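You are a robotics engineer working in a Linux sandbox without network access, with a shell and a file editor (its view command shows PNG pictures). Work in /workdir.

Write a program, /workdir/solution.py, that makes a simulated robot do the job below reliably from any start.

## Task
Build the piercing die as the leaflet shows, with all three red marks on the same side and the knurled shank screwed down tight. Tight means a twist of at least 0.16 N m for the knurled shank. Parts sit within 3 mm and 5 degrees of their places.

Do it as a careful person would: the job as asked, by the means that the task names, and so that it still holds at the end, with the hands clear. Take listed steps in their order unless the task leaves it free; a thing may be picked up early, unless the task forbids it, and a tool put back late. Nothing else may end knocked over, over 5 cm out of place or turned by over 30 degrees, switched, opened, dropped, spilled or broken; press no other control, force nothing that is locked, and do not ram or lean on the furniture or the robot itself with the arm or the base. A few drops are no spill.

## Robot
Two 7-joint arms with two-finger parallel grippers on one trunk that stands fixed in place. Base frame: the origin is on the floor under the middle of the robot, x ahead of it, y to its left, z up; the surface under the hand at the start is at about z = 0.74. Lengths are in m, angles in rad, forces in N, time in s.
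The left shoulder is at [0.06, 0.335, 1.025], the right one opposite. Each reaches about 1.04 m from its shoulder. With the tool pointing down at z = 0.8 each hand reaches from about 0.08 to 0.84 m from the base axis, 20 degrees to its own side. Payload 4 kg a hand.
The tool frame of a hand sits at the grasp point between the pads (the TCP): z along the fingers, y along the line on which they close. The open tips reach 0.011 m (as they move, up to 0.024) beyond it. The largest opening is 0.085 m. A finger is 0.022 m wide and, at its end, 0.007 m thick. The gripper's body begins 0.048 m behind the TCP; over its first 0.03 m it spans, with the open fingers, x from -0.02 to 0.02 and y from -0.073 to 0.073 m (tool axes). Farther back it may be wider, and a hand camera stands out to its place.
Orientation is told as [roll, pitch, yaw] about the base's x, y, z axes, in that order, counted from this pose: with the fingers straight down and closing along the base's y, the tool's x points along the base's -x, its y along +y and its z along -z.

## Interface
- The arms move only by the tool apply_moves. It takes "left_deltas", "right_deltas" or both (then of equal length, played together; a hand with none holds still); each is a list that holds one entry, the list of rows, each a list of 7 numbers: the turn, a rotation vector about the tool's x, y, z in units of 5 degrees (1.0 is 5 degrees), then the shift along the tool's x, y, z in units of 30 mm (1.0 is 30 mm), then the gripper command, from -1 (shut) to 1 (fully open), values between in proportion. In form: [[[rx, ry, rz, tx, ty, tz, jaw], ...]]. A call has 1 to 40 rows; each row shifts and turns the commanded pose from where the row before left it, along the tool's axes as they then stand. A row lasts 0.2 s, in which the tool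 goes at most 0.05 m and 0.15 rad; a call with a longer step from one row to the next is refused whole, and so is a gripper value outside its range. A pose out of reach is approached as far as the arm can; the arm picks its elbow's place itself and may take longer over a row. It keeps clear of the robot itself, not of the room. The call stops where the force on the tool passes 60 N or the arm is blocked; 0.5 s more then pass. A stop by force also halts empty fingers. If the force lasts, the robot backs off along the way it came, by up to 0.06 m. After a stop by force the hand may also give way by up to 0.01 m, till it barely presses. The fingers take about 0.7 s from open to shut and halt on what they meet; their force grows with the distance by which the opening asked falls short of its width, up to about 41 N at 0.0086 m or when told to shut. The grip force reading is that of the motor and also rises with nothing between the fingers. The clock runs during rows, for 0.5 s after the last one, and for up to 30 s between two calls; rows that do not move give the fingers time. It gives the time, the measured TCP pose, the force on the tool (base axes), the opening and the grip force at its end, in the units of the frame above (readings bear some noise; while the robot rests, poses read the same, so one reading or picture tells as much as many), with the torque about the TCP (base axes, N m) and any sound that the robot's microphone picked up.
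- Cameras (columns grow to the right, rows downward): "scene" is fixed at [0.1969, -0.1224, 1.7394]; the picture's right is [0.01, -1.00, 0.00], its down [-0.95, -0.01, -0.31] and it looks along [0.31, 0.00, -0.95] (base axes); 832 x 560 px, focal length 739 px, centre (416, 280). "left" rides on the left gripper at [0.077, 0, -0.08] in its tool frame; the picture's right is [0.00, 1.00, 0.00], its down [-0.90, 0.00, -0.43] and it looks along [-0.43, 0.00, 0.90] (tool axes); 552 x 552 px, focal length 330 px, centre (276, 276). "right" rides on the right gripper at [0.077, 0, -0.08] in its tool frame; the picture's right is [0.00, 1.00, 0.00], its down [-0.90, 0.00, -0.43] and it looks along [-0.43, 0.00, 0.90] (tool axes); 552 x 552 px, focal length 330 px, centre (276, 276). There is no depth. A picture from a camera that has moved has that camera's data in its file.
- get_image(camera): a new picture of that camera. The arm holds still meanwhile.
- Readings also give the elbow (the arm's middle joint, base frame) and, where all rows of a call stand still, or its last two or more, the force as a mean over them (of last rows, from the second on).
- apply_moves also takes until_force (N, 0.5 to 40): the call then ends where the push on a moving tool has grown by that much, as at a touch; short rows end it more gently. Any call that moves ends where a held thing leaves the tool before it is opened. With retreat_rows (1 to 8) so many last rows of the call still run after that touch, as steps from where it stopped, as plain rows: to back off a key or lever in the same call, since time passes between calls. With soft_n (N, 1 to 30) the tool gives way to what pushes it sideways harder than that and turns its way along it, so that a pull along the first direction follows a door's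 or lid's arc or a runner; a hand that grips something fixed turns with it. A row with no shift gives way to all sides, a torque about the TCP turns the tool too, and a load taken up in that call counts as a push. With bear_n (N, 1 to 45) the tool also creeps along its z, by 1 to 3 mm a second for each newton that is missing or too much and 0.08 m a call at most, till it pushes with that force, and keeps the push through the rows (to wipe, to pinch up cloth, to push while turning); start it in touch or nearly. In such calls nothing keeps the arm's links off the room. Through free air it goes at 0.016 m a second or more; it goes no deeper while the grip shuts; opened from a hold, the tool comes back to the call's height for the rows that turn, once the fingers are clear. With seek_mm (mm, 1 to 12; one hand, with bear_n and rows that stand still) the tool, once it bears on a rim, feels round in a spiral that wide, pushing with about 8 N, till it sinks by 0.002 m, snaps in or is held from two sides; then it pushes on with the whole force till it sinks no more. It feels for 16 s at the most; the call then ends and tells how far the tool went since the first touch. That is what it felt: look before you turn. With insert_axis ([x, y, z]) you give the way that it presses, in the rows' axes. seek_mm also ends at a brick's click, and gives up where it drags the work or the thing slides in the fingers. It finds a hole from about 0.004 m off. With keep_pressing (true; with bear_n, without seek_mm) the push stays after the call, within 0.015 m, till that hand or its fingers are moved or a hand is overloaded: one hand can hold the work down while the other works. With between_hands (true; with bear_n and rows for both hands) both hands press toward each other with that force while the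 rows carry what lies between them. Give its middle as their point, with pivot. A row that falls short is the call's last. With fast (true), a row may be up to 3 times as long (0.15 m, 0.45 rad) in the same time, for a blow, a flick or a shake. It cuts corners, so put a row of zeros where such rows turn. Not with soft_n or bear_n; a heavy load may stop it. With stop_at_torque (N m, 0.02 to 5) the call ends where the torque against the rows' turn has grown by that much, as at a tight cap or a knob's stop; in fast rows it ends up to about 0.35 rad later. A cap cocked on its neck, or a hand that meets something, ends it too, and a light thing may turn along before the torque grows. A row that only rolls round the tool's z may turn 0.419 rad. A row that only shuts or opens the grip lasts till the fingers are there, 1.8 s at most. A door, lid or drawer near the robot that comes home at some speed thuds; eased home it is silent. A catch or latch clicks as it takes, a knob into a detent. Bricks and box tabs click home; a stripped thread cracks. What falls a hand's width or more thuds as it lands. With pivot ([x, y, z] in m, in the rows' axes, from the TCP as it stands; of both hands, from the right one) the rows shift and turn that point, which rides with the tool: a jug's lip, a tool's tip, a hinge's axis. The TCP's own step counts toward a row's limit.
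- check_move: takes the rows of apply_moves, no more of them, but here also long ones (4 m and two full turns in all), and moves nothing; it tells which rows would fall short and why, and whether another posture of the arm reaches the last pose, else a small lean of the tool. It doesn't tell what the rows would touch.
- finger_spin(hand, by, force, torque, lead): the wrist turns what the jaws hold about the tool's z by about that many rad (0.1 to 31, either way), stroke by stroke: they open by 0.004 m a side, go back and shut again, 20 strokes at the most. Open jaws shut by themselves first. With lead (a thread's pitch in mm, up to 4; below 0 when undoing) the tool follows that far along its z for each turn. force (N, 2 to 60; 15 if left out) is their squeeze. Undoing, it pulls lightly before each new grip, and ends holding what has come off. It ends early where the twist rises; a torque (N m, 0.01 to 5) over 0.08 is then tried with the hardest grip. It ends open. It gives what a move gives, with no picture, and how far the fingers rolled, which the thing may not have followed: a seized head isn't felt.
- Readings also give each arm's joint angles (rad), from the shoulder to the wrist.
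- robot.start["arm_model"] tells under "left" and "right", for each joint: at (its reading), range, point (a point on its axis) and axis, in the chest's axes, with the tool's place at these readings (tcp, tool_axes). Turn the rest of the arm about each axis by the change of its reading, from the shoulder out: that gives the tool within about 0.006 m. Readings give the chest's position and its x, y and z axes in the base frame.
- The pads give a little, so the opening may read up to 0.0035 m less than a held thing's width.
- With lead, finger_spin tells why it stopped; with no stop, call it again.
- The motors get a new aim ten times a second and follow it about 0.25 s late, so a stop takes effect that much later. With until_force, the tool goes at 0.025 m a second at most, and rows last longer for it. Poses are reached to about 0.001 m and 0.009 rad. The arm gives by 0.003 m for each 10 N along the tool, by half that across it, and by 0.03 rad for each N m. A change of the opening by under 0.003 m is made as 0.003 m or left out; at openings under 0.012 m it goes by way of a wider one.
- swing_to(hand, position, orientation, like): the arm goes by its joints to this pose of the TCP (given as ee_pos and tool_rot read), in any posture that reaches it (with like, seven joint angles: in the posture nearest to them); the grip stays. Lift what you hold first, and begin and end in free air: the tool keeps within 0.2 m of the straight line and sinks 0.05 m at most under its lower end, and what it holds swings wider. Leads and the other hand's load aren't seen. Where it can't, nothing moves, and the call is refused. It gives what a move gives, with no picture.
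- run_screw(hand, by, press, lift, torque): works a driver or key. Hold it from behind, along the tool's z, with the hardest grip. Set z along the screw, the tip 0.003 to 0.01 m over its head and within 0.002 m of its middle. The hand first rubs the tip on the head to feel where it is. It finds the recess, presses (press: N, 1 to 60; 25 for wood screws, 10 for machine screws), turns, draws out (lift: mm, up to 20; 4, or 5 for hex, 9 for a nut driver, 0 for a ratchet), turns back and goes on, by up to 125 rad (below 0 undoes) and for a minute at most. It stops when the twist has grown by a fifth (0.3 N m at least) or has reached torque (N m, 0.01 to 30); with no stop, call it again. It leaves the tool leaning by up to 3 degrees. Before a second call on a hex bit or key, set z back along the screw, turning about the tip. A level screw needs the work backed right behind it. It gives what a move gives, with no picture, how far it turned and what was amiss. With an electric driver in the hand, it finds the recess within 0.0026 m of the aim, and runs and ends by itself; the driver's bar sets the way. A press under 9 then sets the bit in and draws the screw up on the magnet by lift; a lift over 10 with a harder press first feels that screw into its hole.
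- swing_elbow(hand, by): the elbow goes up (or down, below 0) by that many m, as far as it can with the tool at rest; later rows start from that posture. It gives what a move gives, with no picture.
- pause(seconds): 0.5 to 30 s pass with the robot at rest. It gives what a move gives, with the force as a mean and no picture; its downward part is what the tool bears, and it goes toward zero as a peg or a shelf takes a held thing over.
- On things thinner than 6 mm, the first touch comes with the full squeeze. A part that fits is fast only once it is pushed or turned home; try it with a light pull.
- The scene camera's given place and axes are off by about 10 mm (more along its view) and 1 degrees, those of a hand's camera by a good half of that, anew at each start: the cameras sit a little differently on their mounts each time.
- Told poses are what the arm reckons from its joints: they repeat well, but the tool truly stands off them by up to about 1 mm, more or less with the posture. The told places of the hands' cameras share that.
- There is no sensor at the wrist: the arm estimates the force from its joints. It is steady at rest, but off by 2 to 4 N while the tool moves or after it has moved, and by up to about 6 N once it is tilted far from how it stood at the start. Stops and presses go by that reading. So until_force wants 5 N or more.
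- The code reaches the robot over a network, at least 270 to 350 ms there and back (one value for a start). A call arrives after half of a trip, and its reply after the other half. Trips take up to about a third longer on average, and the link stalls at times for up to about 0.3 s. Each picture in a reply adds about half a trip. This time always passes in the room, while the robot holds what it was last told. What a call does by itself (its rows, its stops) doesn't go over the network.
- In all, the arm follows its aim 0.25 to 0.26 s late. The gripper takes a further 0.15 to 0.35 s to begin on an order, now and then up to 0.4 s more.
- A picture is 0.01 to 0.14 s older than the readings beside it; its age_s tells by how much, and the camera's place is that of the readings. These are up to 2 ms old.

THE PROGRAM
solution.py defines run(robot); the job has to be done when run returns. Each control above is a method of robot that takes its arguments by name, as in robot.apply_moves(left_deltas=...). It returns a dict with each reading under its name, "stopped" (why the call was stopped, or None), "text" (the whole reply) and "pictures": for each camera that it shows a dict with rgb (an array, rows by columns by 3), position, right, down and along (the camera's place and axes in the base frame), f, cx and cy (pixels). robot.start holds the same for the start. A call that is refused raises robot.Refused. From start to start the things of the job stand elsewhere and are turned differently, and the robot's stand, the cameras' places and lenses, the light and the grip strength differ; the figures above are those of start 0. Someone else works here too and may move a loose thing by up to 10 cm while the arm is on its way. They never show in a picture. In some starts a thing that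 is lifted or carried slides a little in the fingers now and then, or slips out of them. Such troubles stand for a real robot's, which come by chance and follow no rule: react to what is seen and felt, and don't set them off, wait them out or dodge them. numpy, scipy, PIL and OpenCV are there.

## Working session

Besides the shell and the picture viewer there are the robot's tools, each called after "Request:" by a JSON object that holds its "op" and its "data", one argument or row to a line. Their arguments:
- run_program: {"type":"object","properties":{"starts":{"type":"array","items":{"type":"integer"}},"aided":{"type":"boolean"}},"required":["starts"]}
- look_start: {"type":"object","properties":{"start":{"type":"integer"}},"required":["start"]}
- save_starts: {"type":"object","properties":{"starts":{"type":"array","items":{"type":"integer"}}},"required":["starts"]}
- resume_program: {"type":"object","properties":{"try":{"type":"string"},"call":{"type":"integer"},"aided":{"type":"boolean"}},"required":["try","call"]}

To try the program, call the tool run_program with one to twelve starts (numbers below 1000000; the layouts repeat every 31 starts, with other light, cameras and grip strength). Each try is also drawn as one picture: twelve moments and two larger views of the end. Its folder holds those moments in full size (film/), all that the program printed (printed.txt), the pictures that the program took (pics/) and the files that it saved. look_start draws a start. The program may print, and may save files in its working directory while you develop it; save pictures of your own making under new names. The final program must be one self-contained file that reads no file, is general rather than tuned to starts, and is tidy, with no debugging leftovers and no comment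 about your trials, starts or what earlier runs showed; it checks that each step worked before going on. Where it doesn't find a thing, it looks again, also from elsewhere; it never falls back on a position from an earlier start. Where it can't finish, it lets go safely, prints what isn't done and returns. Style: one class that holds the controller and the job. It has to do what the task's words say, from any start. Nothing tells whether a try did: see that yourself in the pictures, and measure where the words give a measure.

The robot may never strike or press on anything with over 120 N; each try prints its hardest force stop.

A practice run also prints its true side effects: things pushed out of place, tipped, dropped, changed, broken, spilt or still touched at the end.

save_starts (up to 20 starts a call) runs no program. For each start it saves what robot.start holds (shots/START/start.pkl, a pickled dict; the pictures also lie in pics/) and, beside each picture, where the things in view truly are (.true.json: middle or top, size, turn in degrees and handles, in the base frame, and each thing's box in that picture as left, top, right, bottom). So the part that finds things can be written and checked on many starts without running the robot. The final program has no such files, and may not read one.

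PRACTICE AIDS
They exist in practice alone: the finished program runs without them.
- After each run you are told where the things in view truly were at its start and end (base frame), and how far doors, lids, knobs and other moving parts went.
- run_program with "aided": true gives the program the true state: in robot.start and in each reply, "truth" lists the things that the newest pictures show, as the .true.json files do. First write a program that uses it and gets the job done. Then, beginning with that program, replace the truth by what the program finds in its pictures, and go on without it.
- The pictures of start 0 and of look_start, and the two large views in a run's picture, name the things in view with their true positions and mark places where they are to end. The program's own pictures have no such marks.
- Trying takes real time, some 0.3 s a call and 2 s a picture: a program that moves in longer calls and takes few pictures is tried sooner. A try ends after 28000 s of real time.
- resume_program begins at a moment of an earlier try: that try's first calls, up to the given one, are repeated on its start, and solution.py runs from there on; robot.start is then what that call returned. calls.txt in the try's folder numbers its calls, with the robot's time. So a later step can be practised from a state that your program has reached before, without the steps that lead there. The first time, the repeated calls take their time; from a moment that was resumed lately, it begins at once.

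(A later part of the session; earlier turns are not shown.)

```bash
cd /workdir && sed -n 1,470p dev/job.py
```

```text
# ---------------------------------------------------------------- arm and hand

WAY_DOWN = shifts(UP, (5, 10, 18, 30, 50, 75, 100))


def tool_pose(reading, hand):
    pose = shift(*np.multiply(reading[hand + "_ee_pos"], 1000))
    pose[:3, :3] = Rotation.from_euler("xyz", reading[hand + "_tool_rot"]).as_matrix()
    return pose @ turn(y=np.pi)


def tool_at(x, y, z, lean_x, lean_y, yaw):
    return shift(x, y, z) @ turn(lean_x, lean_y) @ turn(z=yaw) @ turn(y=np.pi)


def tool_leaning(hand, point, lean, yaw):
    """The tool at a point, leaning toward its shoulder."""
    bearing = posture_of(hand, tool_at(*point, 0, 0, 0)).bearing
    return tool_at(*point, lean * np.sin(bearing), -lean * np.cos(bearing), yaw)


def posture_of(hand, tools):
    """How the arm stands at one or many tool poses; roll is 0 with the camera outward."""
    axis, front = tools[..., :3, 2], tools[..., :3, 0]
    line = tools[..., :3, 3] - WRIST_TO_TOOL * axis - np.multiply(SHOULDER, (1, SIDES[hand], 1))
    stretch = norm(line, axis=-1)
    bearing = np.arctan2(line[..., 1], line[..., 0])
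    slope = np.arcsin(line[..., 2] / stretch) - np.arccos(np.clip(
        (stretch ** 2 + FOREARM ** 2 - UPPER_ARM ** 2) / (2 * stretch * FOREARM), -1, 1))
    outward = axis[..., 0] * np.cos(bearing) + axis[..., 1] * np.sin(bearing)
    bend = np.arccos(np.clip(outward * np.cos(slope) + axis[..., 2] * np.sin(slope), -1, 1))
    level = front[..., :2] + axis[..., :2] * front[..., 2:] / (1 + 1e-9 - axis[..., 2:])
    roll = wrapped(np.arctan2(level[..., 1], level[..., 0]) - bearing)
    return Record(stretch=stretch, bearing=bearing, bend=bend, roll=roll,
                  lean=np.arccos(np.clip(-axis[..., 2], -1, 1)))


def effort(hand, tools):
    """How awkward tool poses are for the arm; infinite where they are out of its reach."""
    arm = posture_of(hand, tools)
    across = -SIDES[hand] * tools[..., 1, 3]
    cost = (arm.lean * (1.7 + arm.lean) + 0.04 * arm.roll ** 2 + np.maximum(arm.stretch - 675, 0) / 80
            + np.maximum(across, 0) / 600 + 2 * np.maximum(0.4 - arm.bend, 0))
    possible = ((arm.stretch > 280) & (arm.stretch < 720) & (arm.bend > 0.15) & (arm.bend < 1.9)
                & (abs(arm.roll) < 2.4) & (arm.lean < 1.1) & (across < 240))
    return np.where(possible, cost, np.inf)


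def tools_between(hand, start, goal, step, angle):
    """Poses from start to goal that keep the wrist's roll within its range."""
    ends = []
    for tool in (start, goal):
        arm = posture_of(hand, tool)
        lean = np.cross(tool[:3, 2], UP)[:2] / np.sinc(arm.lean / np.pi)
        ends.append(np.r_[tool[:3, 3], lean, arm.bearing + arm.roll + np.pi])
    way = ends[1] - ends[0]
    count = 2 + int(max(norm(way[:3]) / step, norm(way[3:]) / angle))
    return np.array([tool_at(*values) for values in np.linspace(*ends, count)])


def rows_along(hand, start, tools, opening, step=None):
    """Rows through tool poses: one for each, or short ones that slow down on a stretched arm."""
    rows = []
    for tool in tools:
        way, twist = tool[:3, 3] - start[:3, 3], rotation_of(inverse(start) @ tool)
        ease = np.clip((770 - posture_of(hand, tool).stretch) / 140, 0.35, 1)
        count = 1 + int(max(norm(way) / min(step, 30 * ease), norm(twist) / 0.145 / ease)) if step else 1
        for _ in range(count):
            row = np.r_[twist / np.radians(5), way @ start[:3, :3] / 30] / count
            rows.append(row.tolist() + [2 * opening / OPEN - 1])
            start = shift(*way / count) @ start @ turn(*twist / count)
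    return rows


def tip_length(opening):
    """How far the finger tips reach beyond the tool's point."""
    return np.sqrt(57.2 ** 2 - (opening / 2 - 5.4) ** 2) - 32.8


def finger_blinds(tool, opening):
    """Boxes round fingers and palm, for what they hide from the hand's camera."""
    tip, half = tip_length(opening), opening / 2
    boxes = [(12.5, half - 1.2, half + 15, tip - 40, tip + 1.5), (20, half, half + 36, -60, tip - 38),
             (33, -1, 45, -100, -50)]
    return [Record(shape=shape([(x, (outer - inner) / 2, back, front)], BLACK),
                   pose=tool @ shift(y=side * (inner + outer) / 2))
            for x, inner, outer, back, front in boxes for side in (-1, 1)]


def hand_balls(opening):
    """Fingers, gripper, camera and wrist as rows of centre and radius in the tool frame."""
    tip, half = tip_length(opening), opening / 2
    balls = [(x, half + y, tip - back, 0) for back in (0, 6, 14, 24, 34)
             for x in (-11, -5, 0, 5, 11) for y in ((0, 7, 13) if back else (0, 7))]
    balls += [(x, half + 17, tip - 44, 14) for x in (-6, 6)]
    balls += [(0, 12, -66, 20), (0, 35, -66, 20), (0, 55, -56, 20), (55, 25, -172, 28)]
    balls += [(x, -y, z, radius) for x, y, z, radius in balls]
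    balls += [(77, 0, -84, 22), (60, 0, -120, 25), (-55, 0, -130, 28), (0, 0, -110, 42)]
    return np.array(balls + [(0, 0, z, 50) for z in (-160, -220, -290)], float)


def gaps(tools, balls, scene):
    """The room that the balls have at each tool pose (columns) to the table and each thing."""
    points = balls[:, :3] @ tools[:, :3, :3].transpose(0, 2, 1) + tools[:, None, :3, 3]
    distances = [points[..., 2] - TABLE] + [
        distance_to(item, points.reshape(-1, 3)).reshape(len(tools), -1) for item in scene]
    return (np.array(distances) - balls[:, 3]).min(2)


def roomiest(tools, costs, limit, openings, scene):
    """Of the tool poses that the hand can come down to, the one of least cost: (cost, pose)."""
    balls = np.vstack([hand_balls(opening) for opening in openings])
    usable = (costs < limit) & (gaps(tools, balls, [])[0] > 0.5)
    if usable.any():
        tools, room = tools[usable], gaps(tools[usable], balls, scene)
        costs = np.where(room.min(0) > 0.5, costs[usable] + 0.06 * np.maximum(6 - room, 0).sum(0), np.inf)
        for index in np.argsort(costs)[:np.sum(costs < limit)]:
            if gaps(WAY_DOWN @ tools[index], balls, scene).min() > 0.5:
                return costs[index], tools[index]
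    return np.inf, None


def grips_of(kind):
    """The ways to hold a part, each with the tool's pose in the part's frame."""
    form, overlap = SHAPES[kind], SHAPES[kind].overlap
    a, b, bottom, top = form.solids[-1]
    sides = [0] if form.round else [0, 1, 2, 3] if a == b else [1, 3]
    pitches = [-15, -5, 5, 15] + list(range(-170, 181, 10))
    skews = [0, 7, -7, 14, -14, 20, -20, 25, -25] if b > a else [0]
    offsets = [0, -4, 4, -8, 8] if form.round else [0]
    heights = [top - overlap / 2] + [0.6 * top] * (top > 100)
    by_ends = [(0, 0, np.pi / 2, top / 2)] * (form.round and top < 65)
    axis = np.outer(np.arange(bottom, top) + 0.5, UP)
    for side, pitch, skew, height in [*itertools.product(sides, pitches, np.radians(skews), heights), *by_ends]:
        width = 2 * a * np.cos(skew) + top * abs(np.sin(skew))
        tip = tip_length(width)
        aimed = (shift(z=height) @ turn(z=side * np.pi / 2) @ turn(x=skew)
                 @ turn(y=np.pi + np.radians(pitch)))
        for offset, short in itertools.product(offsets, (0, 2.5, 5, 8)):
            tool = aimed @ shift(offset, 0, overlap / 2 - short - tip)
            x, _, z = apply(inverse(tool), axis).T
            contact = np.sum((abs(x) < 11) & (z < tip) & (z > tip - 36))
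            if contact < (14 if skew and b else min(5, overlap - 1)):
                continue
            cost = (2 * max(0, 1 - contact / min(overlap, len(axis))) + 0.04 * (abs(offset) + short)
                    + (1 + abs(skew)) * bool(skew) + 0.3 * (height != heights[0]))
            for room, extra in ((20, 0), (10, 0.3)):
                yield Record(tool=tool, width=width, least=min(width, 2 * a) - 4,
                             opening=width + room, cost=cost + extra)


def slides(item, scene, radius):
    """The short slides over the table that leave a thing clear of others and near its home."""
    ways = np.array([shift(*way) for way in grid_around((0, 0), radius, radius / 5) if norm(way) <= radius])
    room, length = gaps(ways, surface_balls(item), scene)[1:].min(0), norm(ways[:, :2, 3], axis=1)
    near = norm((ways @ item.pose - item.home)[:, :2, 3], axis=1) < 40
    return ways[(length == 0) | near & (room > min(8, room[length.argmin()]))]


def looks_down(tool, point):
    """Whether the hand's camera sees a place steeply enough to tell how far off it is."""
    return unit(apply(tool, CAMERA) - point)[2] > 0.6


def shoves(part, scene):
    """Ways to push a part toward open ground with shut fingers, best first: (hand, start, end)."""
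    balls, body, lengths = hand_balls(0), surface_balls(part), np.arange(0, 150, 5)
    headings = []
    for heading in np.arange(72) * np.pi / 36:
        way, across = turn(z=heading)[:3, :2].T
        room = gaps(shifts(way, lengths), body, scene)[1:].min(0)
        cost = (0.1 * lengths - np.minimum(room, 30) + 5 * way @ part.pose[:3, 2]
                + 0.15 * norm(middle(part) + np.outer(lengths, way) - EASY_PLACE, axis=1))
        useless = (lengths < 25) | (room < min(room[0] + 8, 20)) & (cost > cost[0] - 3)
        cost[useless | (np.minimum.accumulate(room) < min(room[0], 0) - 1)] = np.inf
        if cost.min() < np.inf:
            headings.append((cost.min(), heading, lengths[cost.argmin()], way, across))
    for _, heading, length, way, across in sorted(headings):
        options = []
        for hand, lean, twist, aside, depth in itertools.product(
                SIDES, (0, 0.25, 0.5, 0.8, -0.2), np.arange(4) * np.pi / 2, (0, 5, -5, 9, -9), (11, 7)):
            tip = np.r_[middle(part)[:2], body[:, 2].max() - depth] + aside * across
            tool = tool_leaning(hand, tip, lean, heading + twist) @ shift(z=-tip_length(0))
            cost = effort(hand, shifts(way, (-part.shape.size, length)) @ tool).max()
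            options.append((cost + 0.1 * (abs(aside) - depth), hand, tool))
        for cost, hand, tool in sorted(options, key=lambda option: option[0]):
            if cost == np.inf:
                break
            backward = shifts(-way, lengths) @ tool
            touching = np.flatnonzero(gaps(backward, balls, [part])[1] < 1.5)
            if len(touching):
                start = shift(*-5 * way) @ backward[touching[-1]]
                path = shifts(way, range(0, length + 6, 5)) @ start
                if (gaps(WAY_DOWN @ start, balls, scene + [part]).min() > 0.5
                        and gaps(path, balls, scene).min() > 0.5):
                    yield hand, start, path[-1]
                    break


def seat_pose(seat):
    return seat.carrier.pose @ seat.at


def is_in(part, seat):
    """Whether a part is somewhere on its guided way down into a seat."""
    for pose in inverse(seat_pose(seat)) @ like_poses(part.kind, part.pose, 1):
        angle = tilt_of(pose) if part.shape.round else norm(rotation_of(pose))
        if norm(pose[:2, 3]) < 3 and -3 < pose[2, 3] < max(seat.depth - 3, 2) and angle < 0.08:
            return True
    return False


# ---------------------------------------------------------------- the job

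class Failure(Exception):
    """The job cannot be finished."""


class Setback(Failure):
    """A step did not work out; it may be tried again."""


class DieBuilder:
    """Controls the arms, of which one works while the other is parked, and builds the die."""

    def __init__(self, robot):
        self.robot = robot
        self.reading = robot.start
        self.aims = {hand: tool_pose(robot.start, hand) for hand in SIDES}
        self.mounts = {camera: np.eye(4) for camera in (*SIDES, "scene")}
        self.hand = "right"
        self.opening = OPEN
        self.held = None
        self.base = thing("lower die shoe", np.eye(4))
        self.scene = [self.base]
        self.built = [self.base]
        self.rest = None
        self.bad_picks, self.falls = [], []
        self.chance = np.random.default_rng(0)

    # ------------------------------------------------------------ moving

    @property
    def tool(self):
        return tool_pose(self.reading, self.hand)

    @property
    def aim(self):
        return self.aims[self.hand]

    @property
    def width(self):
        return 1000 * self.reading[self.hand + "_width"]

    def move(self, tools, step=30.0, **guard):
        """Go through tool poses on straight lines; False if something stopped the hand."""
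        rows = rows_along(self.hand, self.aim, tools, self.opening, step)
        for first in range(0, len(rows), 40):
            deltas = {self.hand + "_deltas": [rows[first:first + 40]]}
            self.reading = self.robot.apply_moves(**deltas, **guard)
            if self.reading["stopped"]:
                break
        error = inverse(tools[-1]) @ self.tool
        if self.reading["stopped"] or norm(error[:3, 3]) > (8 if guard else 3):
            self.aims[self.hand] = self.tool
        else:
            gain = 0 if guard else 0.35
            self.aims[self.hand] = tools[-1] @ nudge(gain * np.r_[error[:3, 3], rotation_of(error)])
        if self.held:
            self.check_grip()
        return not self.reading["stopped"]

    def check_grip(self):
        part = self.held.part
        self.put(part, self.tool @ self.held.pose)
        part.last_held = part.pose.copy()
        if self.width > self.held.least and "left the tool" not in str(self.reading["stopped"]):
            return
        self.held = None
        self.bad_picks.clear()
        part.pose[2, 3] += TABLE + 40 - middle(part)[2]
        self.falls.append(middle(part))
        for item in without(self.scene, *self.built):
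            item.doubted |= item.kind in STEPS and norm(middle(item) - middle(part)) < 100
        raise Setback(f"the {part.kind} slipped out of the fingers")

    def rise(self, height, step=15.0, **guard):
        return self.move([shift(z=height) @ self.aim], step, **guard)

    def set_fingers(self, opening):
        self.opening = float(min(opening, OPEN))
        row = [0.0] * 6 + [2 * self.opening / OPEN - 1]
        self.reading = self.robot.apply_moves(**{self.hand + "_deltas": [[row]]})

    def obstacles(self):
        return self.others(self.held.part) if self.held else self.scene

    def lifts_to_clear(self, tools, opening):
        """How far each pose must be raised for the hand and its load to be in free air."""
        balls = np.vstack([hand_balls(opening), hand_balls(self.width)])
        if self.held:
            balls = np.vstack([balls, surface_balls(thing(self.held.part.kind, self.held.pose))])
        lifts, low = np.zeros(len(tools)), np.ones(len(tools), bool)
        while low.any():
            room = gaps(tools[low] + np.multiply.outer(lifts[low], shift(z=1) - np.eye(4)),
                        balls, self.obstacles())
            room[0] -= 25 if self.held else 50
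            missing = 20 - room.min(0)
            lifts[low] += np.where(missing > 0, missing + 2, 0)
            low[low] = missing > 0
        return lifts

    def travel(self, goal, opening=OPEN):
        """Go to a tool pose over everything that stands on the table."""
        opening = self.opening if self.held else opening
        tools = tools_between(self.hand, self.aim, goal, 28, 0.13)
        heights = tools[:, 2, 3] + self.lifts_to_clear(tools, opening)
        heights = np.max([np.pad(heights, 1, "edge")[k:k + len(tools)] for k in range(3)], axis=0)
        tools[:, 2, 3] = np.minimum(np.maximum.accumulate(heights),
                                    np.maximum.accumulate(heights[::-1])[::-1])
        if opening != self.opening and tools[0, 2, 3] > self.aim[2, 3] + 10:
            self.move(tools[:1])
        self.opening = opening
        if not self.move([*tools, goal]):
            raise Setback("the arm was stopped on its way")
        for _ in range(2):
            if is_near(self.tool, goal, 2.5, 0.03):
                return
            self.move([goal], step=10)
        if not is_near(self.tool, goal, 4, 0.05):
            raise Setback("the arm did not reach its pose")

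    def in_reach(self, hand, goals):
        """Ask the robot whether an arm can go through these poses once the other is parked."""
        ends = [self.aims[hand], *goals]
        tools = np.vstack([tools_between(hand, *leg, 150, 0.6)[1:] for leg in zip(ends, goals)])
        rows = rows_along(hand, ends[0], tools, OPEN)
        answer = self.robot.check_move(**{hand + "_deltas": [rows[:40]]})["text"]
        return "short" not in answer or (hand != self.hand and "other arm" in answer)

    def park(self):
        self.travel(tool_at(400, 450 * SIDES[self.hand], 1030, 0, 0, np.pi))

    def use(self, hand):
        if hand != self.hand:
            self.park()
            self.hand = hand

    def unfold(self):
        """Bring both arms into the elbow-up posture at their parking places."""
        for self.hand, side in SIDES.items():
            with suppress(self.robot.Refused):
                self.reading = self.robot.swing_to(
                    hand=self.hand, position=[0.4, 0.45 * side, 1.03], orientation=[0, 0, np.pi],
                    like=[0.3 * side, 0.15, 0, 1.85, 0, 1.15, 0.3])
                self.aims[self.hand] = self.tool
            self.park()

    # ------------------------------------------------------------ seeing

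    def look(self, camera=None):
        blinds = [] if camera else finger_blinds(self.tool, self.width)
        camera = camera or self.hand
        picture = self.robot.get_image(camera=camera)["pictures"][camera]
        return make_view(picture, self.mounts[camera], blinds)

    def look_at(self, point, roll=0.0, distance=120.0, aside=(0, 0), hand=None):
        """Point a hand at a place from the given distance and take a picture."""
        options = []
        for side, lean, twist in itertools.product([hand] if hand else SIDES, np.arange(0, 1, 0.07),
                                                   (0, np.copysign(1.2, roll))):
            bearing = posture_of(side, tool_at(*point, 0, 0, 0)).bearing
            tool = tool_leaning(side, point, lean, bearing + roll + twist + np.pi)
            tool = tool @ inverse(shift(*aside, distance))
            tool = shift(z=self.lifts_to_clear(tool[None], OPEN)[0]) @ tool
            screens = [item for item in self.scene if distance_to(item, [point])[0] > 5]
            hidden = not in_sight(np.array([point]), apply(tool, CAMERA), screens)[0]
            cost = effort(side, tool) + 0.4 * (side != self.hand) + 0.6 * abs(twist) + 2 * hidden
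            options.append((cost, side, tool))
        cost, side, tool = min(options, key=lambda option: option[0])
        if np.isinf(cost):
            raise Setback("no hand can look at the place")
        self.use(side)
        self.travel(tool)
        return self.look()

    def survey(self, near):
        """Pictures of the table from near a place outward, each with the area to search in it."""
        places = [np.array([x, y, TABLE]) for x in (400, 680) for y in (-500, -250, 0, 250, 500)]
        places = [np.r_[near[:2], TABLE]] + sorted(places, key=lambda place: norm(place - near))
        for place, roll in [*itertools.product(places[:1], (0, 2, -2)),
                            *((place, roll) for roll in (0, 1.5) for place in places[1:])]:
            with suppress(Setback):
                yield self.look_at(place, roll, 200), place, 220

    def family(self, item):
        """A thing and all that it carries."""
        return [item] + [member for other in self.scene if other.carrier is item
                         for member in self.family(other)]

    def others(self, item):
        return without(self.scene, *self.family(item))

    def put(self, item, pose):
        motion = pose @ inverse(item.pose)
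        for member in self.family(item):
            member.pose = motion @ member.pose

    def hits(self, views, item, centre, radius):
        """Poses at which the pictures show a thing near a place, with their quality."""
        return search(views, self.family(item), self.others(item), centre, radius)

    def spot(self, views, item, centre, radius, least=0.7):
        """Search pictures for a thing, and move it to where it shows."""
        for quality, pose in self.hits(views, item, centre, radius)[:1]:
            if quality > least:
                if item.shape.mark:
                    pose = turned_to_mark(views, item, pose, self.others(item))
                self.put(item, pose)
                return True
        return False

    def track(self, views, item, least=0.68):
        """Correct the pose of a thing that should be about where it was; False if it is not."""
        before, fits = item.pose, []
        spin = 0 if item.shape.round and abs(before[2, 2]) > 0.999 else 0.04
        for play, reaches, doubt in ((3, (6, 4, 2.5, 1.5), 0), (5, (12, 8, 5, 2.5, 1.5), 0.08)):
            quality = refine(views, [item], self.scene, (play, play, 0, 0, 0, spin), reaches=reaches)
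            fits.append((quality - doubt, item.pose))
            item.pose = before
            if quality > max(least, 0.68):
                break
        quality, pose = max(fits, key=lambda fit: fit[0])
        if quality > least:
            self.put(item, pose)
        return quality > least

    def study(self, item, radius, least=0.7):
        """Find and measure a thing near its supposed place; the two pictures, or None."""
        centre, supposed = middle(item), item.pose
        distance = 50 + 0.8 * max(item.shape.size, radius)
        with suppress(Setback):
            views = [self.look_at(centre, roll, distance) for roll in (-0.7, 0.7)]
            taken = [middle(other) for other in self.others(item) if other.kind == item.kind]
            for pose in [supposed] * bool(item.carrier) + item.likely:
                self.put(item, pose)
                if all(norm(middle(item) - place) > 10 for place in taken) and self.track(views, item, 0.85):
                    return views
            self.put(item, supposed)
            item.carrier = None
            if self.spot(views, item, centre, radius, least):
                return views
        return None

    def locate(self, item):
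        """Find a thing, looking from ever more places; returns the pictures that show it."""
        near, tried = middle(item), []
        if views := self.study(item, 120):
            return views
        for view, centre, radius in self.survey(near):
            for quality, pose in self.hits([view], item, centre, radius)[:4]:
                place = middle(thing(item.kind, pose))
                if quality > 0.58 and all(norm(place - other) > 25 or quality > best + 0.1
                                          for best, _, other in tried):
                    tried.append((quality, pose, place))
                    self.put(item, pose)
                    if views := self.study(item, 50):
                        return views
```

```bash
cd /workdir && sed -n 470,930p dev/job.py
```

```text
                        return views
        for _, pose, _ in sorted(tried, key=lambda hit: -hit[0])[:3]:
            self.put(item, pose)
            if views := self.study(item, 30, 0.55):
                return views
        raise Failure(f"the {item.kind} is nowhere to be seen")

    def clear_doubts(self):
        views = []
        for item in self.scene:
            if item.doubted and not any(self.track([view], item, 0.85) for view in views):
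                views = self.locate(item)
                if self.rest and norm(middle(self.rest) - middle(item)) < 150:
                    self.spot(views, self.rest, middle(self.rest), 100)
            item.doubted = False

    def calibrate(self, hand):
        """Find how the hand's camera sits, from pictures of the lower shoe and its mark."""
        sightings = []
        for roll, distance, aside in CALIBRATION_VIEWS:
            with suppress(Setback):
                view = self.look_at(middle(self.base), roll * SIDES[hand], distance, aside, hand)
                if self.spot([view], self.base, middle(self.base), 120):
                    sightings.append((view, thing(self.base.kind, self.base.pose)))
        if len(sightings) < 3 or max(mark_share(*sighting, []) for sighting in sightings) < 0.5:
            return False
        fit = fit_mount(sightings, without(self.scene, self.base))
        if fit.misfit > 1.2:
            return False
        self.mounts[hand], self.base.pose = fit.mount, fit.pose
        return True

    def take_stock(self):
        """Find the kit and calibrate both hand cameras."""
        centre = np.array([560, 0, TABLE])
        loose = [thing(kind, shift(*centre[:2])) for kind in (
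            "pillar board", "upper die shoe", "punch board", "knurled shank")]
        self.scene += loose + [part for item in loose for part in kit_on(item)]
        missing = [self.base] + loose
        for view, *area in itertools.chain([(self.look("scene"), centre, 640)], self.survey(centre)):
            missing = [item for item in missing if not self.spot([view], item, *area)]
            if not missing:
                break
        else:
            raise Failure(f"the {missing[0].kind} is nowhere to be seen")
        for hand in ("right", "left"):
            views = self.survey(middle(self.base))
            while not self.calibrate(hand):
                if not any(self.spot([view], self.base, *area) for view, *area in views):
                    raise Failure("the lower die shoe is nowhere to be seen")
        with suppress(Setback):
            behind = middle(self.base) + (60, 0, 0)
            if leaflet := find_leaflet([self.look_at(behind, roll, 220) for roll in (2.2, -2.2)], self.scene):
                self.scene.append(leaflet)
        for item in loose:
            self.locate(item)
            if item.kind == "upper die shoe" and abs(item.pose[2, 3] - TABLE - REST_HEIGHT) < 3:
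                self.rest = thing("shoe rest", item.pose @ shift(z=-REST_HEIGHT))
                self.scene += [self.rest] + kit_on(self.rest)
        for item in self.scene:
            item.home = item.pose

    # ------------------------------------------------------------ handling

    def plan(self, part, goal, hover):
        """The best hand and grip to take a part and lower it to a pose, or None."""
        grips = list(grips_of(part.kind))
        in_part = np.array([grip.tool for grip in grips])[:, None]
        ends = [like_poses(part.kind, pose) @ in_part for pose in (part.pose, goal)]
        nearby = [[item for item in self.others(part)
                   if distance_to(item, [pose[:3, 3]])[0] < 260] for pose in (part.pose, goal)]
        lifts = shift(z=HOVER), shift(z=hover)
        options = []
        for hand in SIDES:
            efforts = [np.maximum(effort(hand, tools), effort(hand, lift @ tools))
                       for tools, lift in zip(ends, lifts)]
            for bad in self.bad_picks:
                efforts[0] += 2.0 * (norm((ends[0] - bad)[..., :3, :3], axis=(-1, -2)) < 0.5)
            for grip, *per_end in zip(grips, *efforts, *ends):
                cost = grip.cost + 0.1 * (hand != self.hand)
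                options.append((cost + per_end[0].min() + per_end[1].min(), cost, hand, grip, per_end))
        best = Record(cost=np.inf)
        for bound, cost, hand, grip, per_end in sorted(options, key=lambda option: option[0]):
            if bound >= best.cost:
                break
            if gaps(grip.tool[None], hand_balls(grip.width + 3), [thing(part.kind, np.eye(4))])[1] < 0.5:
                continue
            pick_costs, place_costs, picks, places = per_end
            extra, pick = roomiest(picks, pick_costs, best.cost - cost - place_costs.min(),
                                   (grip.width, grip.opening), nearby[0])
            if pick is None or gaps(WAY_DOWN @ pick, hand_balls(grip.opening), [part])[1].min() < 0.5:
                continue
            more, place = roomiest(places, place_costs, best.cost - cost - extra,
                                   (grip.width, grip.width + 8), nearby[1])
            if place is not None and self.in_reach(hand, [lifts[0] @ pick, pick, lifts[1] @ place, place]):
                best = Record(cost=cost + extra + more, hand=hand, grip=grip, pick=pick, place=place)
        return best if best.cost < np.inf else None

    def take(self, part, plan):
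        """Grip a part as planned, after a last look at it."""
        self.bad_picks.append(plan.pick)
        self.use(plan.hand)
        self.travel(shift(z=HOVER) @ plan.pick, plan.grip.opening)
        planned, part.doubted = part.pose, True
        if not self.track([self.look()], part, 0.68 if part.carrier else 0.5):
            self.bad_picks.pop()
            if part.carrier:
                part.carrier.doubted = True
            raise Setback(f"the {part.kind} is not where it was")
        pick = part.pose @ inverse(planned) @ plan.pick
        if not self.move([shift(z=25) @ pick, pick], step=5, until_force=10):
            self.rise(HOVER)
            raise Setback(f"the fingers met something at the {part.kind}")
        self.set_fingers(0)
        if not plan.grip.least < self.width < plan.grip.width + 3:
            self.set_fingers(plan.grip.opening)
            raise Setback(f"the fingers missed the {part.kind}")
        error = inverse(self.tool) @ pick
        pose = nudge([error[0, 3], 0, error[2, 3], 0, rotation_of(error)[1], 0])
        self.held = Record(part=part, pose=pose @ inverse(plan.grip.tool), least=plan.grip.least)
        part.carrier = None
        part.likely.append(part.pose)
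        self.rise(25, step=8)

    def let_go(self):
        self.held = None
        self.set_fingers(self.width + 8)
        self.rise(HOVER)

    def set_down(self, tool):
        """Lower the held part onto the table at a tool pose, and let go."""
        self.travel(shift(z=20) @ tool)
        self.move([shift(z=-2) @ tool], step=3, until_force=6)
        self.let_go()

    def free_place(self, part):
        """A place on the table with room round it and in easy reach."""
        grid = grid_around(EASY_PLACE, 440, 20)
        grid = np.c_[grid, np.full(len(grid), TABLE)][abs(grid[:, 0] - EASY_PLACE[0]) < 150]
        room = np.min([distance_to(item, grid) for item in self.others(part)], axis=0)
        cost = (4 * np.maximum(part.shape.size + 70 - room, 0) + 0.5 * norm(grid - middle(part), axis=1)
                + 0.4 * norm(grid - EASY_PLACE, axis=1) + 30 * self.chance.random(len(grid)))
        return grid[cost.argmin()]

    def lay_aside(self):
        """Put the held part down as it is."""
        part = self.held.part
        foot = np.r_[middle(part)[:2], surface(part)[:, 2].min()]
        self.set_down(shift(*self.free_place(part) - foot) @ self.tool)

    def shove(self, part):
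        """Push a part toward open ground; False if the fingers have no room for that."""
        for hand, start, end in shoves(part, self.others(part)):
            if self.in_reach(hand, [shift(z=HOVER) @ start, start, end]):
                self.use(hand)
                self.travel(shift(z=HOVER) @ start, 0.0)
                if self.move([start], step=5, until_force=10):
                    self.move([end], step=4, until_force=15)
                    self.move([shift(*8 * unit((start - end)[:3, 3])) @ self.aim], step=4)
                self.rise(HOVER)
                return True
        return False

    def draw_away(self, board, part):
        """Press on a board with shut fingers and draw it a little away from a part."""
        ways = slides(board, self.others(board), 25)
        way = ways[gaps(inverse(ways), surface_balls(part), [board])[1].argmax()]
        spots = np.pad(grid_around((0, 0), 40, 10), [(0, 0), (0, 1)])
        top, options = apply(board.pose, UP * (board.shape.height + 8)), []
        for hand in SIDES:
            tools = np.array([tool_leaning(hand, top + spot, lean, yaw) @ shift(z=-tip_length(0))
                              for spot in spots for lean in (0, 0.25) for yaw in np.arange(8) * np.pi / 4])
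            costs = effort(hand, tools) + effort(hand, way @ tools) + 0.05 * np.repeat(norm(spots, axis=1), 16)
            options.append((*roomiest(tools, costs, np.inf, [0.0], self.scene), hand))
        _, tool, hand = min(options, key=lambda option: option[0])
        if tool is None or norm(way[:3, 3]) < 10:
            return False
        self.use(hand)
        self.travel(shift(z=20) @ tool, 0.0)
        self.rise(-35, step=4, until_force=6)
        board.doubted, pressing = True, shift(z=-2) @ self.aim
        self.move([pressing, way @ pressing], step=2, until_force=30)
        self.put(board, way @ board.pose)
        self.rise(HOVER)
        return True

    def set_free(self, part):
        """Make room for the fingers round a part."""
        part.doubted, part.carrier = True, None
        self.bad_picks.clear()
        boards = [item for item in self.scene if item.kind in KITS and item.shape.height > middle(part)[2] - TABLE
                  and distance_to(item, surface(part)).min() < 25]
        if not (self.shove(part) or any(self.draw_away(board, part) for board in boards)):
            raise Setback(f"the fingers have no room at the {part.kind}")

    def turn_over(self, part):
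        """Lay a part that no grip brings to its seat in a free place, as upright as can be."""
        place = self.free_place(part)
        poses = resting_poses(part.kind) if self.plan(part, part.pose, 0) else []
        for pose, yaw in itertools.product(poses, (0, 0.9, -0.9, 1.8, -1.8, 3.1)):
            if part.shape.round and abs(pose[2, 2]) > 0.999 and (yaw or part.shape.solids[0][0] < 5):
                continue
            if plan := self.plan(part, shift(*place) @ turn(z=yaw + np.pi * part.shape.round) @ pose, 20):
                self.take(part, plan)
                self.set_down(plan.place)
                self.bad_picks.clear()
                return
        self.set_free(part)

    def measure_held(self, view):
        """Correct the pose of the part in the fingers if it has clearly slid or swung."""
        part, expected = self.held.part, self.held.part.pose
        frame = self.tool @ shift(z=tip_length(self.width) - part.shape.overlap / 2)
        refine([view], [part], self.scene, (0.3, 0.3, 0.3, 0.002, 0.004, 0.002), frame, (2, 1.5))
        if support(view, [part], self.scene) < 0.9:
            still = evidence(view, part, self.scene)
            twist = 0.005 if part.shape.round else 0.04
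            fits = [(still + 0.3 * abs(still) + 30, expected)]
            for sag, swing in itertools.product((-3, 0, 3, 6, 10), (0, -0.1, 0.1, -0.25, 0.25, -0.5, 0.5)):
                part.pose = shift(z=-sag) @ frame @ turn(y=swing) @ inverse(frame) @ expected
                refine([view], [part], self.scene, (0.5, 0.3, 2, twist, 0.06, twist), frame)
                doubt = tilt_of(inverse(expected) @ part.pose)
                fits.append((evidence(view, part, self.scene) * (1 - 0.7 * doubt), part.pose))
            expected = max(fits, key=lambda fit: fit[0])[1]
        part.pose, self.held.pose = expected, inverse(self.tool) @ expected

    def tool_for(self, goal):
        """The nearest tool pose that brings the held part to the goal."""
        part = self.held.part
        if part.shape.round:
            goal = min(like_poses(part.kind, goal, 1), key=lambda pose: tilt_of(inverse(pose) @ part.pose))
            goal = goal @ turn(z=yaw_of(inverse(goal) @ part.pose))
        return goal @ inverse(self.held.pose)

    # ------------------------------------------------------------ assembling

    def sight_die(self, view, carrier):
        """Correct the poses of the die and of its part that takes the next one."""
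        if not looks_down(self.tool, apply(carrier.pose, UP * carrier.shape.height)):
            return True
        seen = self.track([view], self.base)
        return (carrier is not self.base and self.track([view], carrier, 0.65)) or seen

    def line_up(self, seat):
        """Bring the held part squarely over its seat, by pictures that show both."""
        for _ in range(4):
            view = self.look()
            self.measure_held(view)
            if not seat.hidden and not self.sight_die(view, seat.carrier):
                if not self.spot([view], self.base, middle(self.base), 120):
                    self.base.doubted = True
                    raise Setback("the die is not where it was")
            goal = shift(z=seat.depth + 12) @ self.tool_for(seat_pose(seat))
            if is_near(self.tool, goal, 6, 0.05):
                return
            self.travel(goal)
        raise Setback(f"the {self.held.part.kind} cannot be lined up with its seat")

    def insert(self, seat, drop):
        """Lower the held part into its seat, lifting and looking again where it catches."""
        for x, y in POKES:
            self.line_up(seat)
            home = shift(x, y) @ self.tool_for(seat_pose(seat))
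            self.move([shift(z=seat.depth + 5) @ home, shift(z=drop - 2) @ home], 4, until_force=8)
            if (self.tool - home)[2, 3] > drop + 1.5:
                self.move([shift(z=drop - 5) @ home], 3, until_force=20)
            if (self.tool - home)[2, 3] < max(drop + 1.5, seat.depth - 8, 2.5):
                return
            self.move([shift(z=seat.depth + 12) @ home], step=8)
        raise Setback(f"the {self.held.part.kind} does not go into its seat")

    def draw_closer(self):
        """Slide the lower shoe by the seated block if the arm could not screw in the shank there."""
        ways = slides(self.base, without(self.obstacles(), self.base), 35)
        spin = ways @ tool_at(*apply(self.base.pose, UP * 165), 0, 0, 0)
        stretch = np.min([posture_of(hand, spin).stretch for hand in SIDES], axis=0)
        way = ways[np.argmin(np.maximum(stretch, 698) + 0.3 * norm(ways[:, :2, 3], axis=1))]
        if way[:2, 3].any():
            before = self.tool
            self.move([way @ shift(z=1) @ self.aim], step=3, until_force=30)
            self.put(self.base, shift(*(self.tool - before)[:2, 3]) @ self.base.pose)

    def standing_proud(self, view, part, seat, heights):
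        """How far the part stands above its seat, or None if it is not in it."""
        fits, supposed = [], part.pose
        play = 0.3 if part.shape.round else 1.5
        for height in heights:
            part.pose = seat_pose(seat) @ shift(z=height)
            quality = refine([view], [part], self.scene, (play, play, 0.7, 0, 0, 0.02 * play),
                             reaches=(6, 4, 2.5, 1.5)[part.shape.round:])
            if quality > 0.75 and norm((part.pose - seat_pose(seat))[:2, 3]) < 1.5 + play:
                fits.append((quality + 0.06 * (height == 0), part.pose))
                if quality > 0.9 and height == 0:
                    break
        part.pose = max(fits, key=lambda fit: fit[0])[1] if fits else supposed
        return (part.pose - seat_pose(seat))[2, 3] if fits else None

    def press(self, part):
        """Push a part that stands proud down with the finger tips."""
        opening = 23.0 if STEPS[part.kind].on == "guide pillar" else 0.0
        top = middle(part) + UP * (part.shape.height / 2 + tip_length(opening))
        arm = posture_of(self.hand, self.tool)
        self.travel(tool_at(*top + 8 * UP, 0, 0, arm.bearing + arm.roll + np.pi), opening)
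        self.rise(-STEPS[part.kind].depth - 15, step=3, until_force=25)
        self.rise(HOVER)

    def settle(self, part, seat):
        """See that a part is home and the right way round, pressing it down if need be."""
        for _ in range(4):
            view = self.look()
            self.sight_die(view, seat.carrier)
            proud = self.standing_proud(view, part, seat, range(0, seat.depth + 1, 2))
            if proud is None:
                self.look_at(middle(part), self.chance.uniform(-1.5, 1.5), 90, hand=self.hand)
            elif proud > 1.8:
                self.press(part)
            else:
                part.pose = shift(z=-proud) @ part.pose
                if part.shape.mark:
                    part.pose = turned_to_mark([view], part, part.pose, self.others(part))
                return is_in(part, seat)
        return False

    def pass_holes(self, goal, seat):
        """Carry a small part round the open pillar holes, out of which no finger could get it."""
        tools = tools_between(self.hand, self.aim, goal, 5, 0.05)
        path = (inverse(self.base.pose) @ tools @ self.held.pose)[:, :2, 3]
        for hole in PILLAR_PLACES:
            nearest = norm(path - hole, axis=1).argmin()
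            if norm(path[nearest] - hole) < 30:
                aside = np.copysign(36, path[nearest, 0] + seat.at[0, 3]) - path[nearest, 0]
                via = shift(*aside * self.base.pose[:3, 0]) @ tools[nearest]
                self.travel(shift(z=self.lifts_to_clear(via[None], self.width)[0]) @ via)

    def bring(self, part, seat):
        """Try once to get a part into a seat; False if it only came a step nearer."""
        if is_in(part, seat) and self.settle(part, seat):
            return True
        if len(self.bad_picks) > 3 and not is_in(part, seat):
            self.set_free(part)
            return False
        for drop in seat.drops:
            hover = seat.depth + 12 - drop
            if plan := self.plan(part, shift(z=drop) @ seat_pose(seat), hover):
                break
        else:
            self.turn_over(part)
            return False
        place = inverse(seat_pose(seat)) @ plan.place
        if seat.hidden or not looks_down(plan.place, plan.place[:3, 3]):
            view = self.look_at(apply(seat_pose(seat), UP * seat.depth), 0, 70, hand=plan.hand)
            if not self.sight_die(view, seat.carrier):
                self.base.doubted = True
                raise Setback("the die is not where it was")
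        self.take(part, plan)
        if part.kind == "die insert":
            self.pass_holes(shift(z=hover) @ plan.place, seat)
        self.travel(shift(z=hover) @ seat_pose(seat) @ place)
        self.insert(seat, drop)
        if part.kind == "die block":
            self.draw_closer()
        self.let_go()
        if not self.settle(part, seat):
            raise Setback(f"the {part.kind} is not in its seat")
        return True

    def tighten(self, shank, seat):
        """Screw the shank down until it is seen to be home and the twist has risen to the torque."""
        def grip(above=0.0):
            height = shank.shape.height - shank.shape.overlap + tip_length(28) + above
            return tool_at(*apply(shank.pose, UP * height), 0, 0, np.pi)

        self.use(min(SIDES, key=lambda hand: posture_of(hand, grip()).stretch))
        tight = False
        for _ in range(6):
            self.travel(grip(30), 45)
            view = self.look()
            self.sight_die(view, seat.carrier)
            proud = self.standing_proud(view, shank, seat, range(-THREAD_LENGTH, 1, 2))
            if proud is None:
                raise Setback("the knurled shank is not in its thread")
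            if tight and proud < -THREAD_LENGTH / 2:
                return
            if not self.move([grip()], step=5, until_force=10):
                raise Setback("the fingers met something at the knurled shank")
            self.reading = self.robot.finger_spin(hand=self.hand, by=31, force=15, torque=TORQUE,
                                                  lead=THREAD_PITCH)
            tight = "torque asked for" in str(self.reading["stopped"])
            self.aims[self.hand] = self.tool
            self.rise(30)
            wound = SIDES[self.hand] * self.reading[self.hand + "_joint angles"][6]
            self.move([self.aim @ turn(z=-wound * share) for share in (0.5, 1)])
        raise Failure("the knurled shank does not come tight")

    def install(self, part, seats):
        """Get a part into the nearest of the free seats, starting over where that fails."""
        self.bad_picks.clear()
        part.likely = [seat_pose(seat) for seat in seats]
        part.likely += [item.home for item in self.built if item.kind == part.kind]
        for _ in range(ATTEMPTS):
            try:
                if self.held:
                    self.lay_aside()
                self.clear_doubts()
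                seat = min(seats, key=lambda seat: norm((seat_pose(seat) - part.pose)[:2, 3]))
                if self.bring(part, seat):
                    if part.kind == "knurled shank":
                        self.tighten(part, seat)
                    part.carrier, part.doubted = seat.carrier, False
                    self.built.append(part)
                    return seat
            except Setback as setback:
                print(f"Trying again: {setback}.")
        raise Failure(f"the {part.kind} could not be fitted")

    def put_back(self, item):
        """Return a thing that a falling part may have knocked out of its place."""
        home = item.home
        for _ in range(5):
            with suppress(Setback):
                if self.held:
                    self.lay_aside()
                self.locate(item)
                if abs(wrapped(yaw_of(item.pose) - yaw_of(home))) > np.pi / 2:
                    home = home @ turn(z=np.pi)
                if is_near(item.pose, home, 35, 0.35):
                    return
                goal = shift(*15 * unit(EASY_PLACE - home[:3, 3])) @ home
                if plan := self.plan(item, goal, 20):
                    self.take(item, plan)
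                    self.set_down(plan.place)
        raise Failure(f"the {item.kind} could not be put back")

    def build(self):
        self.unfold()
        self.take_stock()
        for kind, step in STEPS.items():
            seats = [Record(carrier=carrier, at=shift(x, y, step.foot),
                            hidden=kind == "upper die shoe", **vars(step))
                     for carrier in self.built if carrier.kind == step.on for x, y in step.places]
            for part in [item for item in self.scene if item.kind == kind]:
                seats = without(seats, self.install(part, seats))
        if self.rest and any(norm(fall - self.rest.home[:3, 3]) < 200 for fall in self.falls):
            self.put_back(self.rest)

    def run(self):
        try:
            self.build()
            print("The die is built and the shank is tight.")
        except (Failure, self.robot.Refused) as failure:
            left = [item.kind for item in without(self.scene, *self.built) if item.kind in STEPS]
            print(f"Giving up: {failure}. Not fitted: {', '.join(left or STEPS)}.")
        with suppress(Failure, self.robot.Refused):
            if self.held:
                self.lay_aside()
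            self.park()


def run(robot):
    DieBuilder(robot).run()
```

```bash
cd /workdir && cat dev/debug.py; cat dev/build.sh; cat dev/x1.py; cat dev/t15.py; cat dev/t8.py; cat dev/ed.py; ls runs | head -100; nproc
```

```text
# ======================= DEV ONLY =======================
import pickle as _pk, time as _tm, copy as _cp, traceback as _tb, builtins as _bi
_LOG = []
_DROPS = {}
def _main(j): j.run()
def _log(*a):
    _LOG.append(' '.join(str(x) for x in a))
    with open('log.txt', 'a') as f: f.write(_LOG[-1] + '\n')
def print(*a):
    _log('PRINT', *a)
    if 'Trying' not in a[0]: _bi.print(a[0][:150])
def _ps(it):
    return '%s t%.1f y%.1f' % (np.round(middle(it), 1), np.degrees(tilt_of(it.pose)), np.degrees(yaw_of(it.pose)))
class _Robot:
    def __init__(s, r): s.r = r; s.start = r.start; s.Refused = r.Refused; s.n = 0; s.trace = []; s.truth = []; s.job = None; s.busy = False; s.rng = np.random.default_rng(sum(int(p["rgb"].sum()) for p in r.start["pictures"].values())); s.keep('start', {}, r.start)
    def keep(s, name, kw, r):
        q = dict(r); q['pictures'] = {k: {a: b for a, b in p.items() if a != 'rgb'} for k, p in r.get('pictures', {}).items()}
        st = None
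        if name == 'get_image':
            st = _cp.deepcopy({k: v for k, v in vars(s.job).items() if k != 'robot'})
        s.trace.append((name, kw, q, st))
    def __getattr__(s, name):
        def call(**kw):
            j = s.job
            if _DROPS and name == 'apply_moves' and j.held and len(kw) == 1 and not s.busy and j.held.part.kind in _DROPS:
                (key, (rows,)), = kw.items(); p = j.held.part
                if len(rows) > 7 and getattr(p, 'dropped', 0) < _DROPS[p.kind]:
                    p.dropped = getattr(p, 'dropped', 0) + 1; k = int(s.rng.integers(1, len(rows))); s.busy = True
                    _log('DROP', p.kind, k, len(rows)); jaw = 2 * min(j.width + 14, OPEN) / OPEN - 1
                    call(**{key: [rows[:max(k - 2, 0)] + [r[:6] + [jaw] for r in rows[max(k - 2, 0):k + 1]][:3] + [[0.] * 6 + [jaw]] * min(3, 39 - k)]})
                    r = dict(call(**{key: [[[0.] * 6 + [-1.]]]})); r['stopped'] = 'dropped'; s.busy = False
                    return r
            try: r = getattr(s.r, name)(**kw)
            except s.Refused as e:
                _log('   REFUSED', name, e); s.trace.append((name, kw, str(e), None)); raise
            s.n += 1; s.keep(name, kw, r)
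            if name == 'get_image':
                s.truth = r.get('truth') or []; _log('   pic', s.n, kw['camera'], 'trace', len(s.trace) - 1)
            elif name == 'check_move':
                if 'short' in r['text']: _log('   check', r['text'][:200])
            elif r['stopped'] or name != 'apply_moves' or 'until_force' in kw or 'sound' in r['text']:
                h = s.job.hand
                ex = [l[:160] for l in r['text'].split('\n') if not l.startswith(('left', 'right', 'chest', 't:'))]
                _log('   #%d t%.0f' % (s.n, r['t']), name, {k: v for k, v in kw.items() if 'delta' not in k}, h, r[h + '_ee_pos'], 'F', r[h + '_wrist_force'], 'w', r[h + '_width'], ex or '')
            return r
        return call
def _near(job, it):
    T = [t for t in job.robot.truth if t['name'] == it.kind]
    if not T: return ''
    t = min(T, key=lambda t: norm(np.multiply(t['centre'], 1e3) - middle(it)))
    return 'ERR %s t%s y%s' % (np.round(middle(it) - np.multiply(t['centre'], 1e3), 1), t['tilt'], t['yaw'] + 90)
_Q = []
_refine, _search, _fit_mount = refine, search, fit_mount
def refine(*a, **k):
    q = _refine(*a, **k); _Q.append(round(float(q), 2)); return q
def search(*a, **k):
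    n = len(_Q); r = _search(*a, **k); del _Q[n:]; _Q.append(round(float(r[0][0]), 2) if r else 0); return r
def fit_mount(*a, **k):
    r = _fit_mount(*a, **k); _log('  mount', np.round(r.mount[:3, 3], 1), np.round(rotation_of(r.mount) * 1e3, 1), np.round(r.pose[:3, 3], 1), '%.4f misfit %.2f' % (yaw_of(r.pose), r.misfit)); return r
def _wrap(name, fmt):
    f = getattr(DieBuilder, name, None)
    if f is None: return
    def g(s, *a, **k):
        n = len(_Q); t = _tm.process_time(); old = s.held and s.held.pose
        r = f(s, *a, **k)
        q = _Q[n:]
        _log(' ', name, fmt(s, a, r, old), 'q', q if len(q) < 4 else [q[0], 'max', max(q), len(q)], '%.1fs' % (_tm.process_time() - t)); return r
    setattr(DieBuilder, name, g)
def _d(p): return '%s %s' % (np.round(p[:3, 3], 1), np.round(np.degrees(rotation_of(p)), 1))
_wrap('spot', lambda s, a, r, o: '%s %s %s %s' % (a[1].kind, r, _ps(a[1]), _near(s, a[1])))
_wrap('track', lambda s, a, r, o: '%s %s %s %s' % (a[1].kind, r, _ps(a[1]), _near(s, a[1])))
_wrap('measure_held', lambda s, a, r, o: '%s foot moved %s turned %s %s' % (r, np.round((s.held.pose - o)[:3, 3], 1), np.round(np.degrees(rotation_of(s.held.pose @ inverse(o))), 1), _near(s, s.held.part)))
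_wrap('standing_proud', lambda s, a, r, o: '%s %s off %s %s' % (a[1].kind, r if r is None else round(r, 1), _d(inverse(a[2].carrier.pose @ a[2].at) @ a[1].pose), _near(s, a[1])))
def _pl(s, a, r, o):
    if not r: return '%s None' % a[0].kind
    f = lambda t: 'lean %.0f roll %.1f str %.0f bend %.1f' % (lambda p: (np.degrees(p.lean), p.roll, p.stretch, p.bend))(posture_of(r.hand, t))
    return '== %s t%.0f %s cost %.2f grip %.2f w%.0f/%.0f | %s | %s' % (a[0].kind, s.reading['t'], r.hand, r.cost, r.grip.cost, r.grip.width, r.grip.opening, f(r.pick), f(r.place))
_wrap('plan', _pl)
_shove = DieBuilder.shove
def _sh(s, p):
    _log('SHOVE', p.kind, _ps(p)); return _shove(s, p)
DieBuilder.shove = _sh
def run(robot):
    r = _Robot(robot); r.job = DieBuilder(r)
    try: _main(r.job)
    except Exception:
        _log(_tb.format_exc()); _bi.print(_tb.format_exc()[-200:])
    _log('END t', r.job.reading['t'], 'cpu %.0f' % _tm.process_time())
    _pk.dump(r.trace, open('trace.pkl', 'wb'))
#!/bin/sh
# build.sh [final | extra-file]
cd /workdir
cat dev/vision.py dev/job.py > dev/sol.py
if [ "$1" = final ]; then cp dev/sol.py solution.py; else cat dev/sol.py dev/debug.py $1 > solution.py; fi
python -c "import ast;ast.parse(open('solution.py').read())" && wc -l solution.py
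_DROPS = {k: 1 for k in STEPS}
def _main(j):
    if abs(j.reading['left_ee_pos'][0] - .5285) > .001 or abs(j.reading['left_ee_pos'][1] - .1257) > .001: return j.run()
    _DROPS.clear(); j.unfold(); j.take_stock()
    for kind in ('upper die shoe', 'die block'):
        p = [t for t in j.scene if t.kind == kind][0]; place = j.free_place(p)
        for att in (np.pi / 2, np.pi):
            for yaw in (0, 3.1, .9, -.9, 1.8, -1.8):
                if plan := j.plan(p, shift(*place) @ turn(z=yaw) @ laid(kind, turn(x=att)), 20): break
            j.take(p, plan); j.set_down(plan.place); j.bad_picks.clear()
            for roll in (0, 2.3): j.look_at(middle(p), roll, 90, (-30, 0))
from tv import *
ims=[]
for run in ('010_start3','010_start4','010_start10','010_start9','010_start2','010_start5'):
    T=trace(run); I=[]
    for sg in (1,-1):
      for i in pics(run)[18:]:
        st=T[i][3]; t=tool_pose(st['reading'],st['hand'])
        if sg*posture_of(st['hand'],t).roll>1.9 and t[2,3]>930 and not st['held']: I.append(i); break
    if len(I)<2: continue
    jv=[at(run,i) for i in I]; t0=time.time(); L=find_leaflet([v for _,v in jv],jv[0][0].scene)
    print(run,I,L and (np.round(apply(L.pose,(-149,0,12))),round(yaw_of(L.pose),2)),time.time()-t0)
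    for j,v in jv:
        im=v.rgb[...,::-1].copy()
        if L:
          for u in project(v,outline(L,v.pose[:3,3])[0]):
            if abs(u).max()<2000: cv2.circle(im,tuple(map(int,u)),3,(0,255,0),-1)
        ims.append(cv2.resize(im,(276,276),interpolation=cv2.INTER_AREA))
mont(ims,6)
from tv import *
def err(it,pose,T):
    m=middle(thing(it.kind,pose)); C=[t for t in T if t['name']==it.kind]
    if not C: return str(np.round(m))
    t=min(C,key=lambda t:norm(np.multiply(t['centre'],1e3)-m)); return '%s t%.0f/%d'%(np.round(m-np.multiply(t['centre'],1e3),1 if len(sys.argv)>1 else 0),np.degrees(tilt_of(pose)),t['tilt'])
if len(sys.argv)==1:
  for s in (0,1,2,4,5,6,23,25):
    run=f'008_start{s}'; j,v=at(run,pics(run)[0]); o=[]; t0=time.time()
    for it in j.scene[:5]:
        h=j.hits([v],it,(560,0),640)
        o.append('%.2f %s'%(h[0][0],err(it,h[0][1],truth0(s))) if h else '-')
        if h and h[0][0]>.7: j.put(it,h[0][1])
    print(s,' | '.join(o),'%.0fs'%(time.time()-t0))
for a in sys.argv[1:]:
    run,I,kind,rad=a.split(':'); run=run.replace('_','_start'); P=pics(run)
    jv=[at(run,min(P,key=lambda k:abs(k-int(i)))) for i in I.split(',')]; j=jv[0][0]; V=[x[1] for x in jv]
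    n=int(kind[-1]) if kind[-1].isdigit() else 0
    p=[t for t in j.scene if kind.rstrip('012').replace('_',' ') in t.kind][n]; t0=time.time()
    h=j.hits(V,p,middle(p),int(rad)); print(a,len(h),['%.2f %s'%(q,err(p,pose,V[0].truth or [])) for q,pose in h[:3]],'%.0fs'%(time.time()-t0))
    if h:
        j.put(p,h[0][1]); IM=globals().setdefault('IM',[])
        for v in V: IM.append(zoom(discounting(v,without(j.scene,p)),[p],j.scene,middle(p),int(1.5*p.shape.size*330/norm(middle(p)-v.pose[:3,3]))+12,400,a))
if len(sys.argv)>1: mont(IM,4)
def sub(f,*pairs):
    s=open('dev/'+f+'.py').read()
    for a,b in zip(pairs[::2],pairs[1::2]):
        assert s.count(a)==1,(s.count(a),a)
        s=s.replace(a,b)
    open('dev/'+f+'.py','w').write(s)
def between(f,a,b,new):
    s=open('dev/'+f+'.py').read(); assert s.count(a)==1,(s.count(a),a); i=s.index(a); j=s.index(b,i+1)
    open('dev/'+f+'.py','w').write(s[:i]+new+s[j:])
003_start0
004_start0
005_start0
006_start0
007_start1
007_start23
007_start25
007_start30
007_start6
007_start8
008_start0
008_start1
008_start2
008_start23
008_start25
008_start4
008_start5
008_start6
009_start0
009_start1
009_start17
009_start23
009_start25
009_start6
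010_start0
010_start10
010_start2
010_start3
010_start4
010_start5
010_start7
010_start9
011_start7
012_start7
2
```

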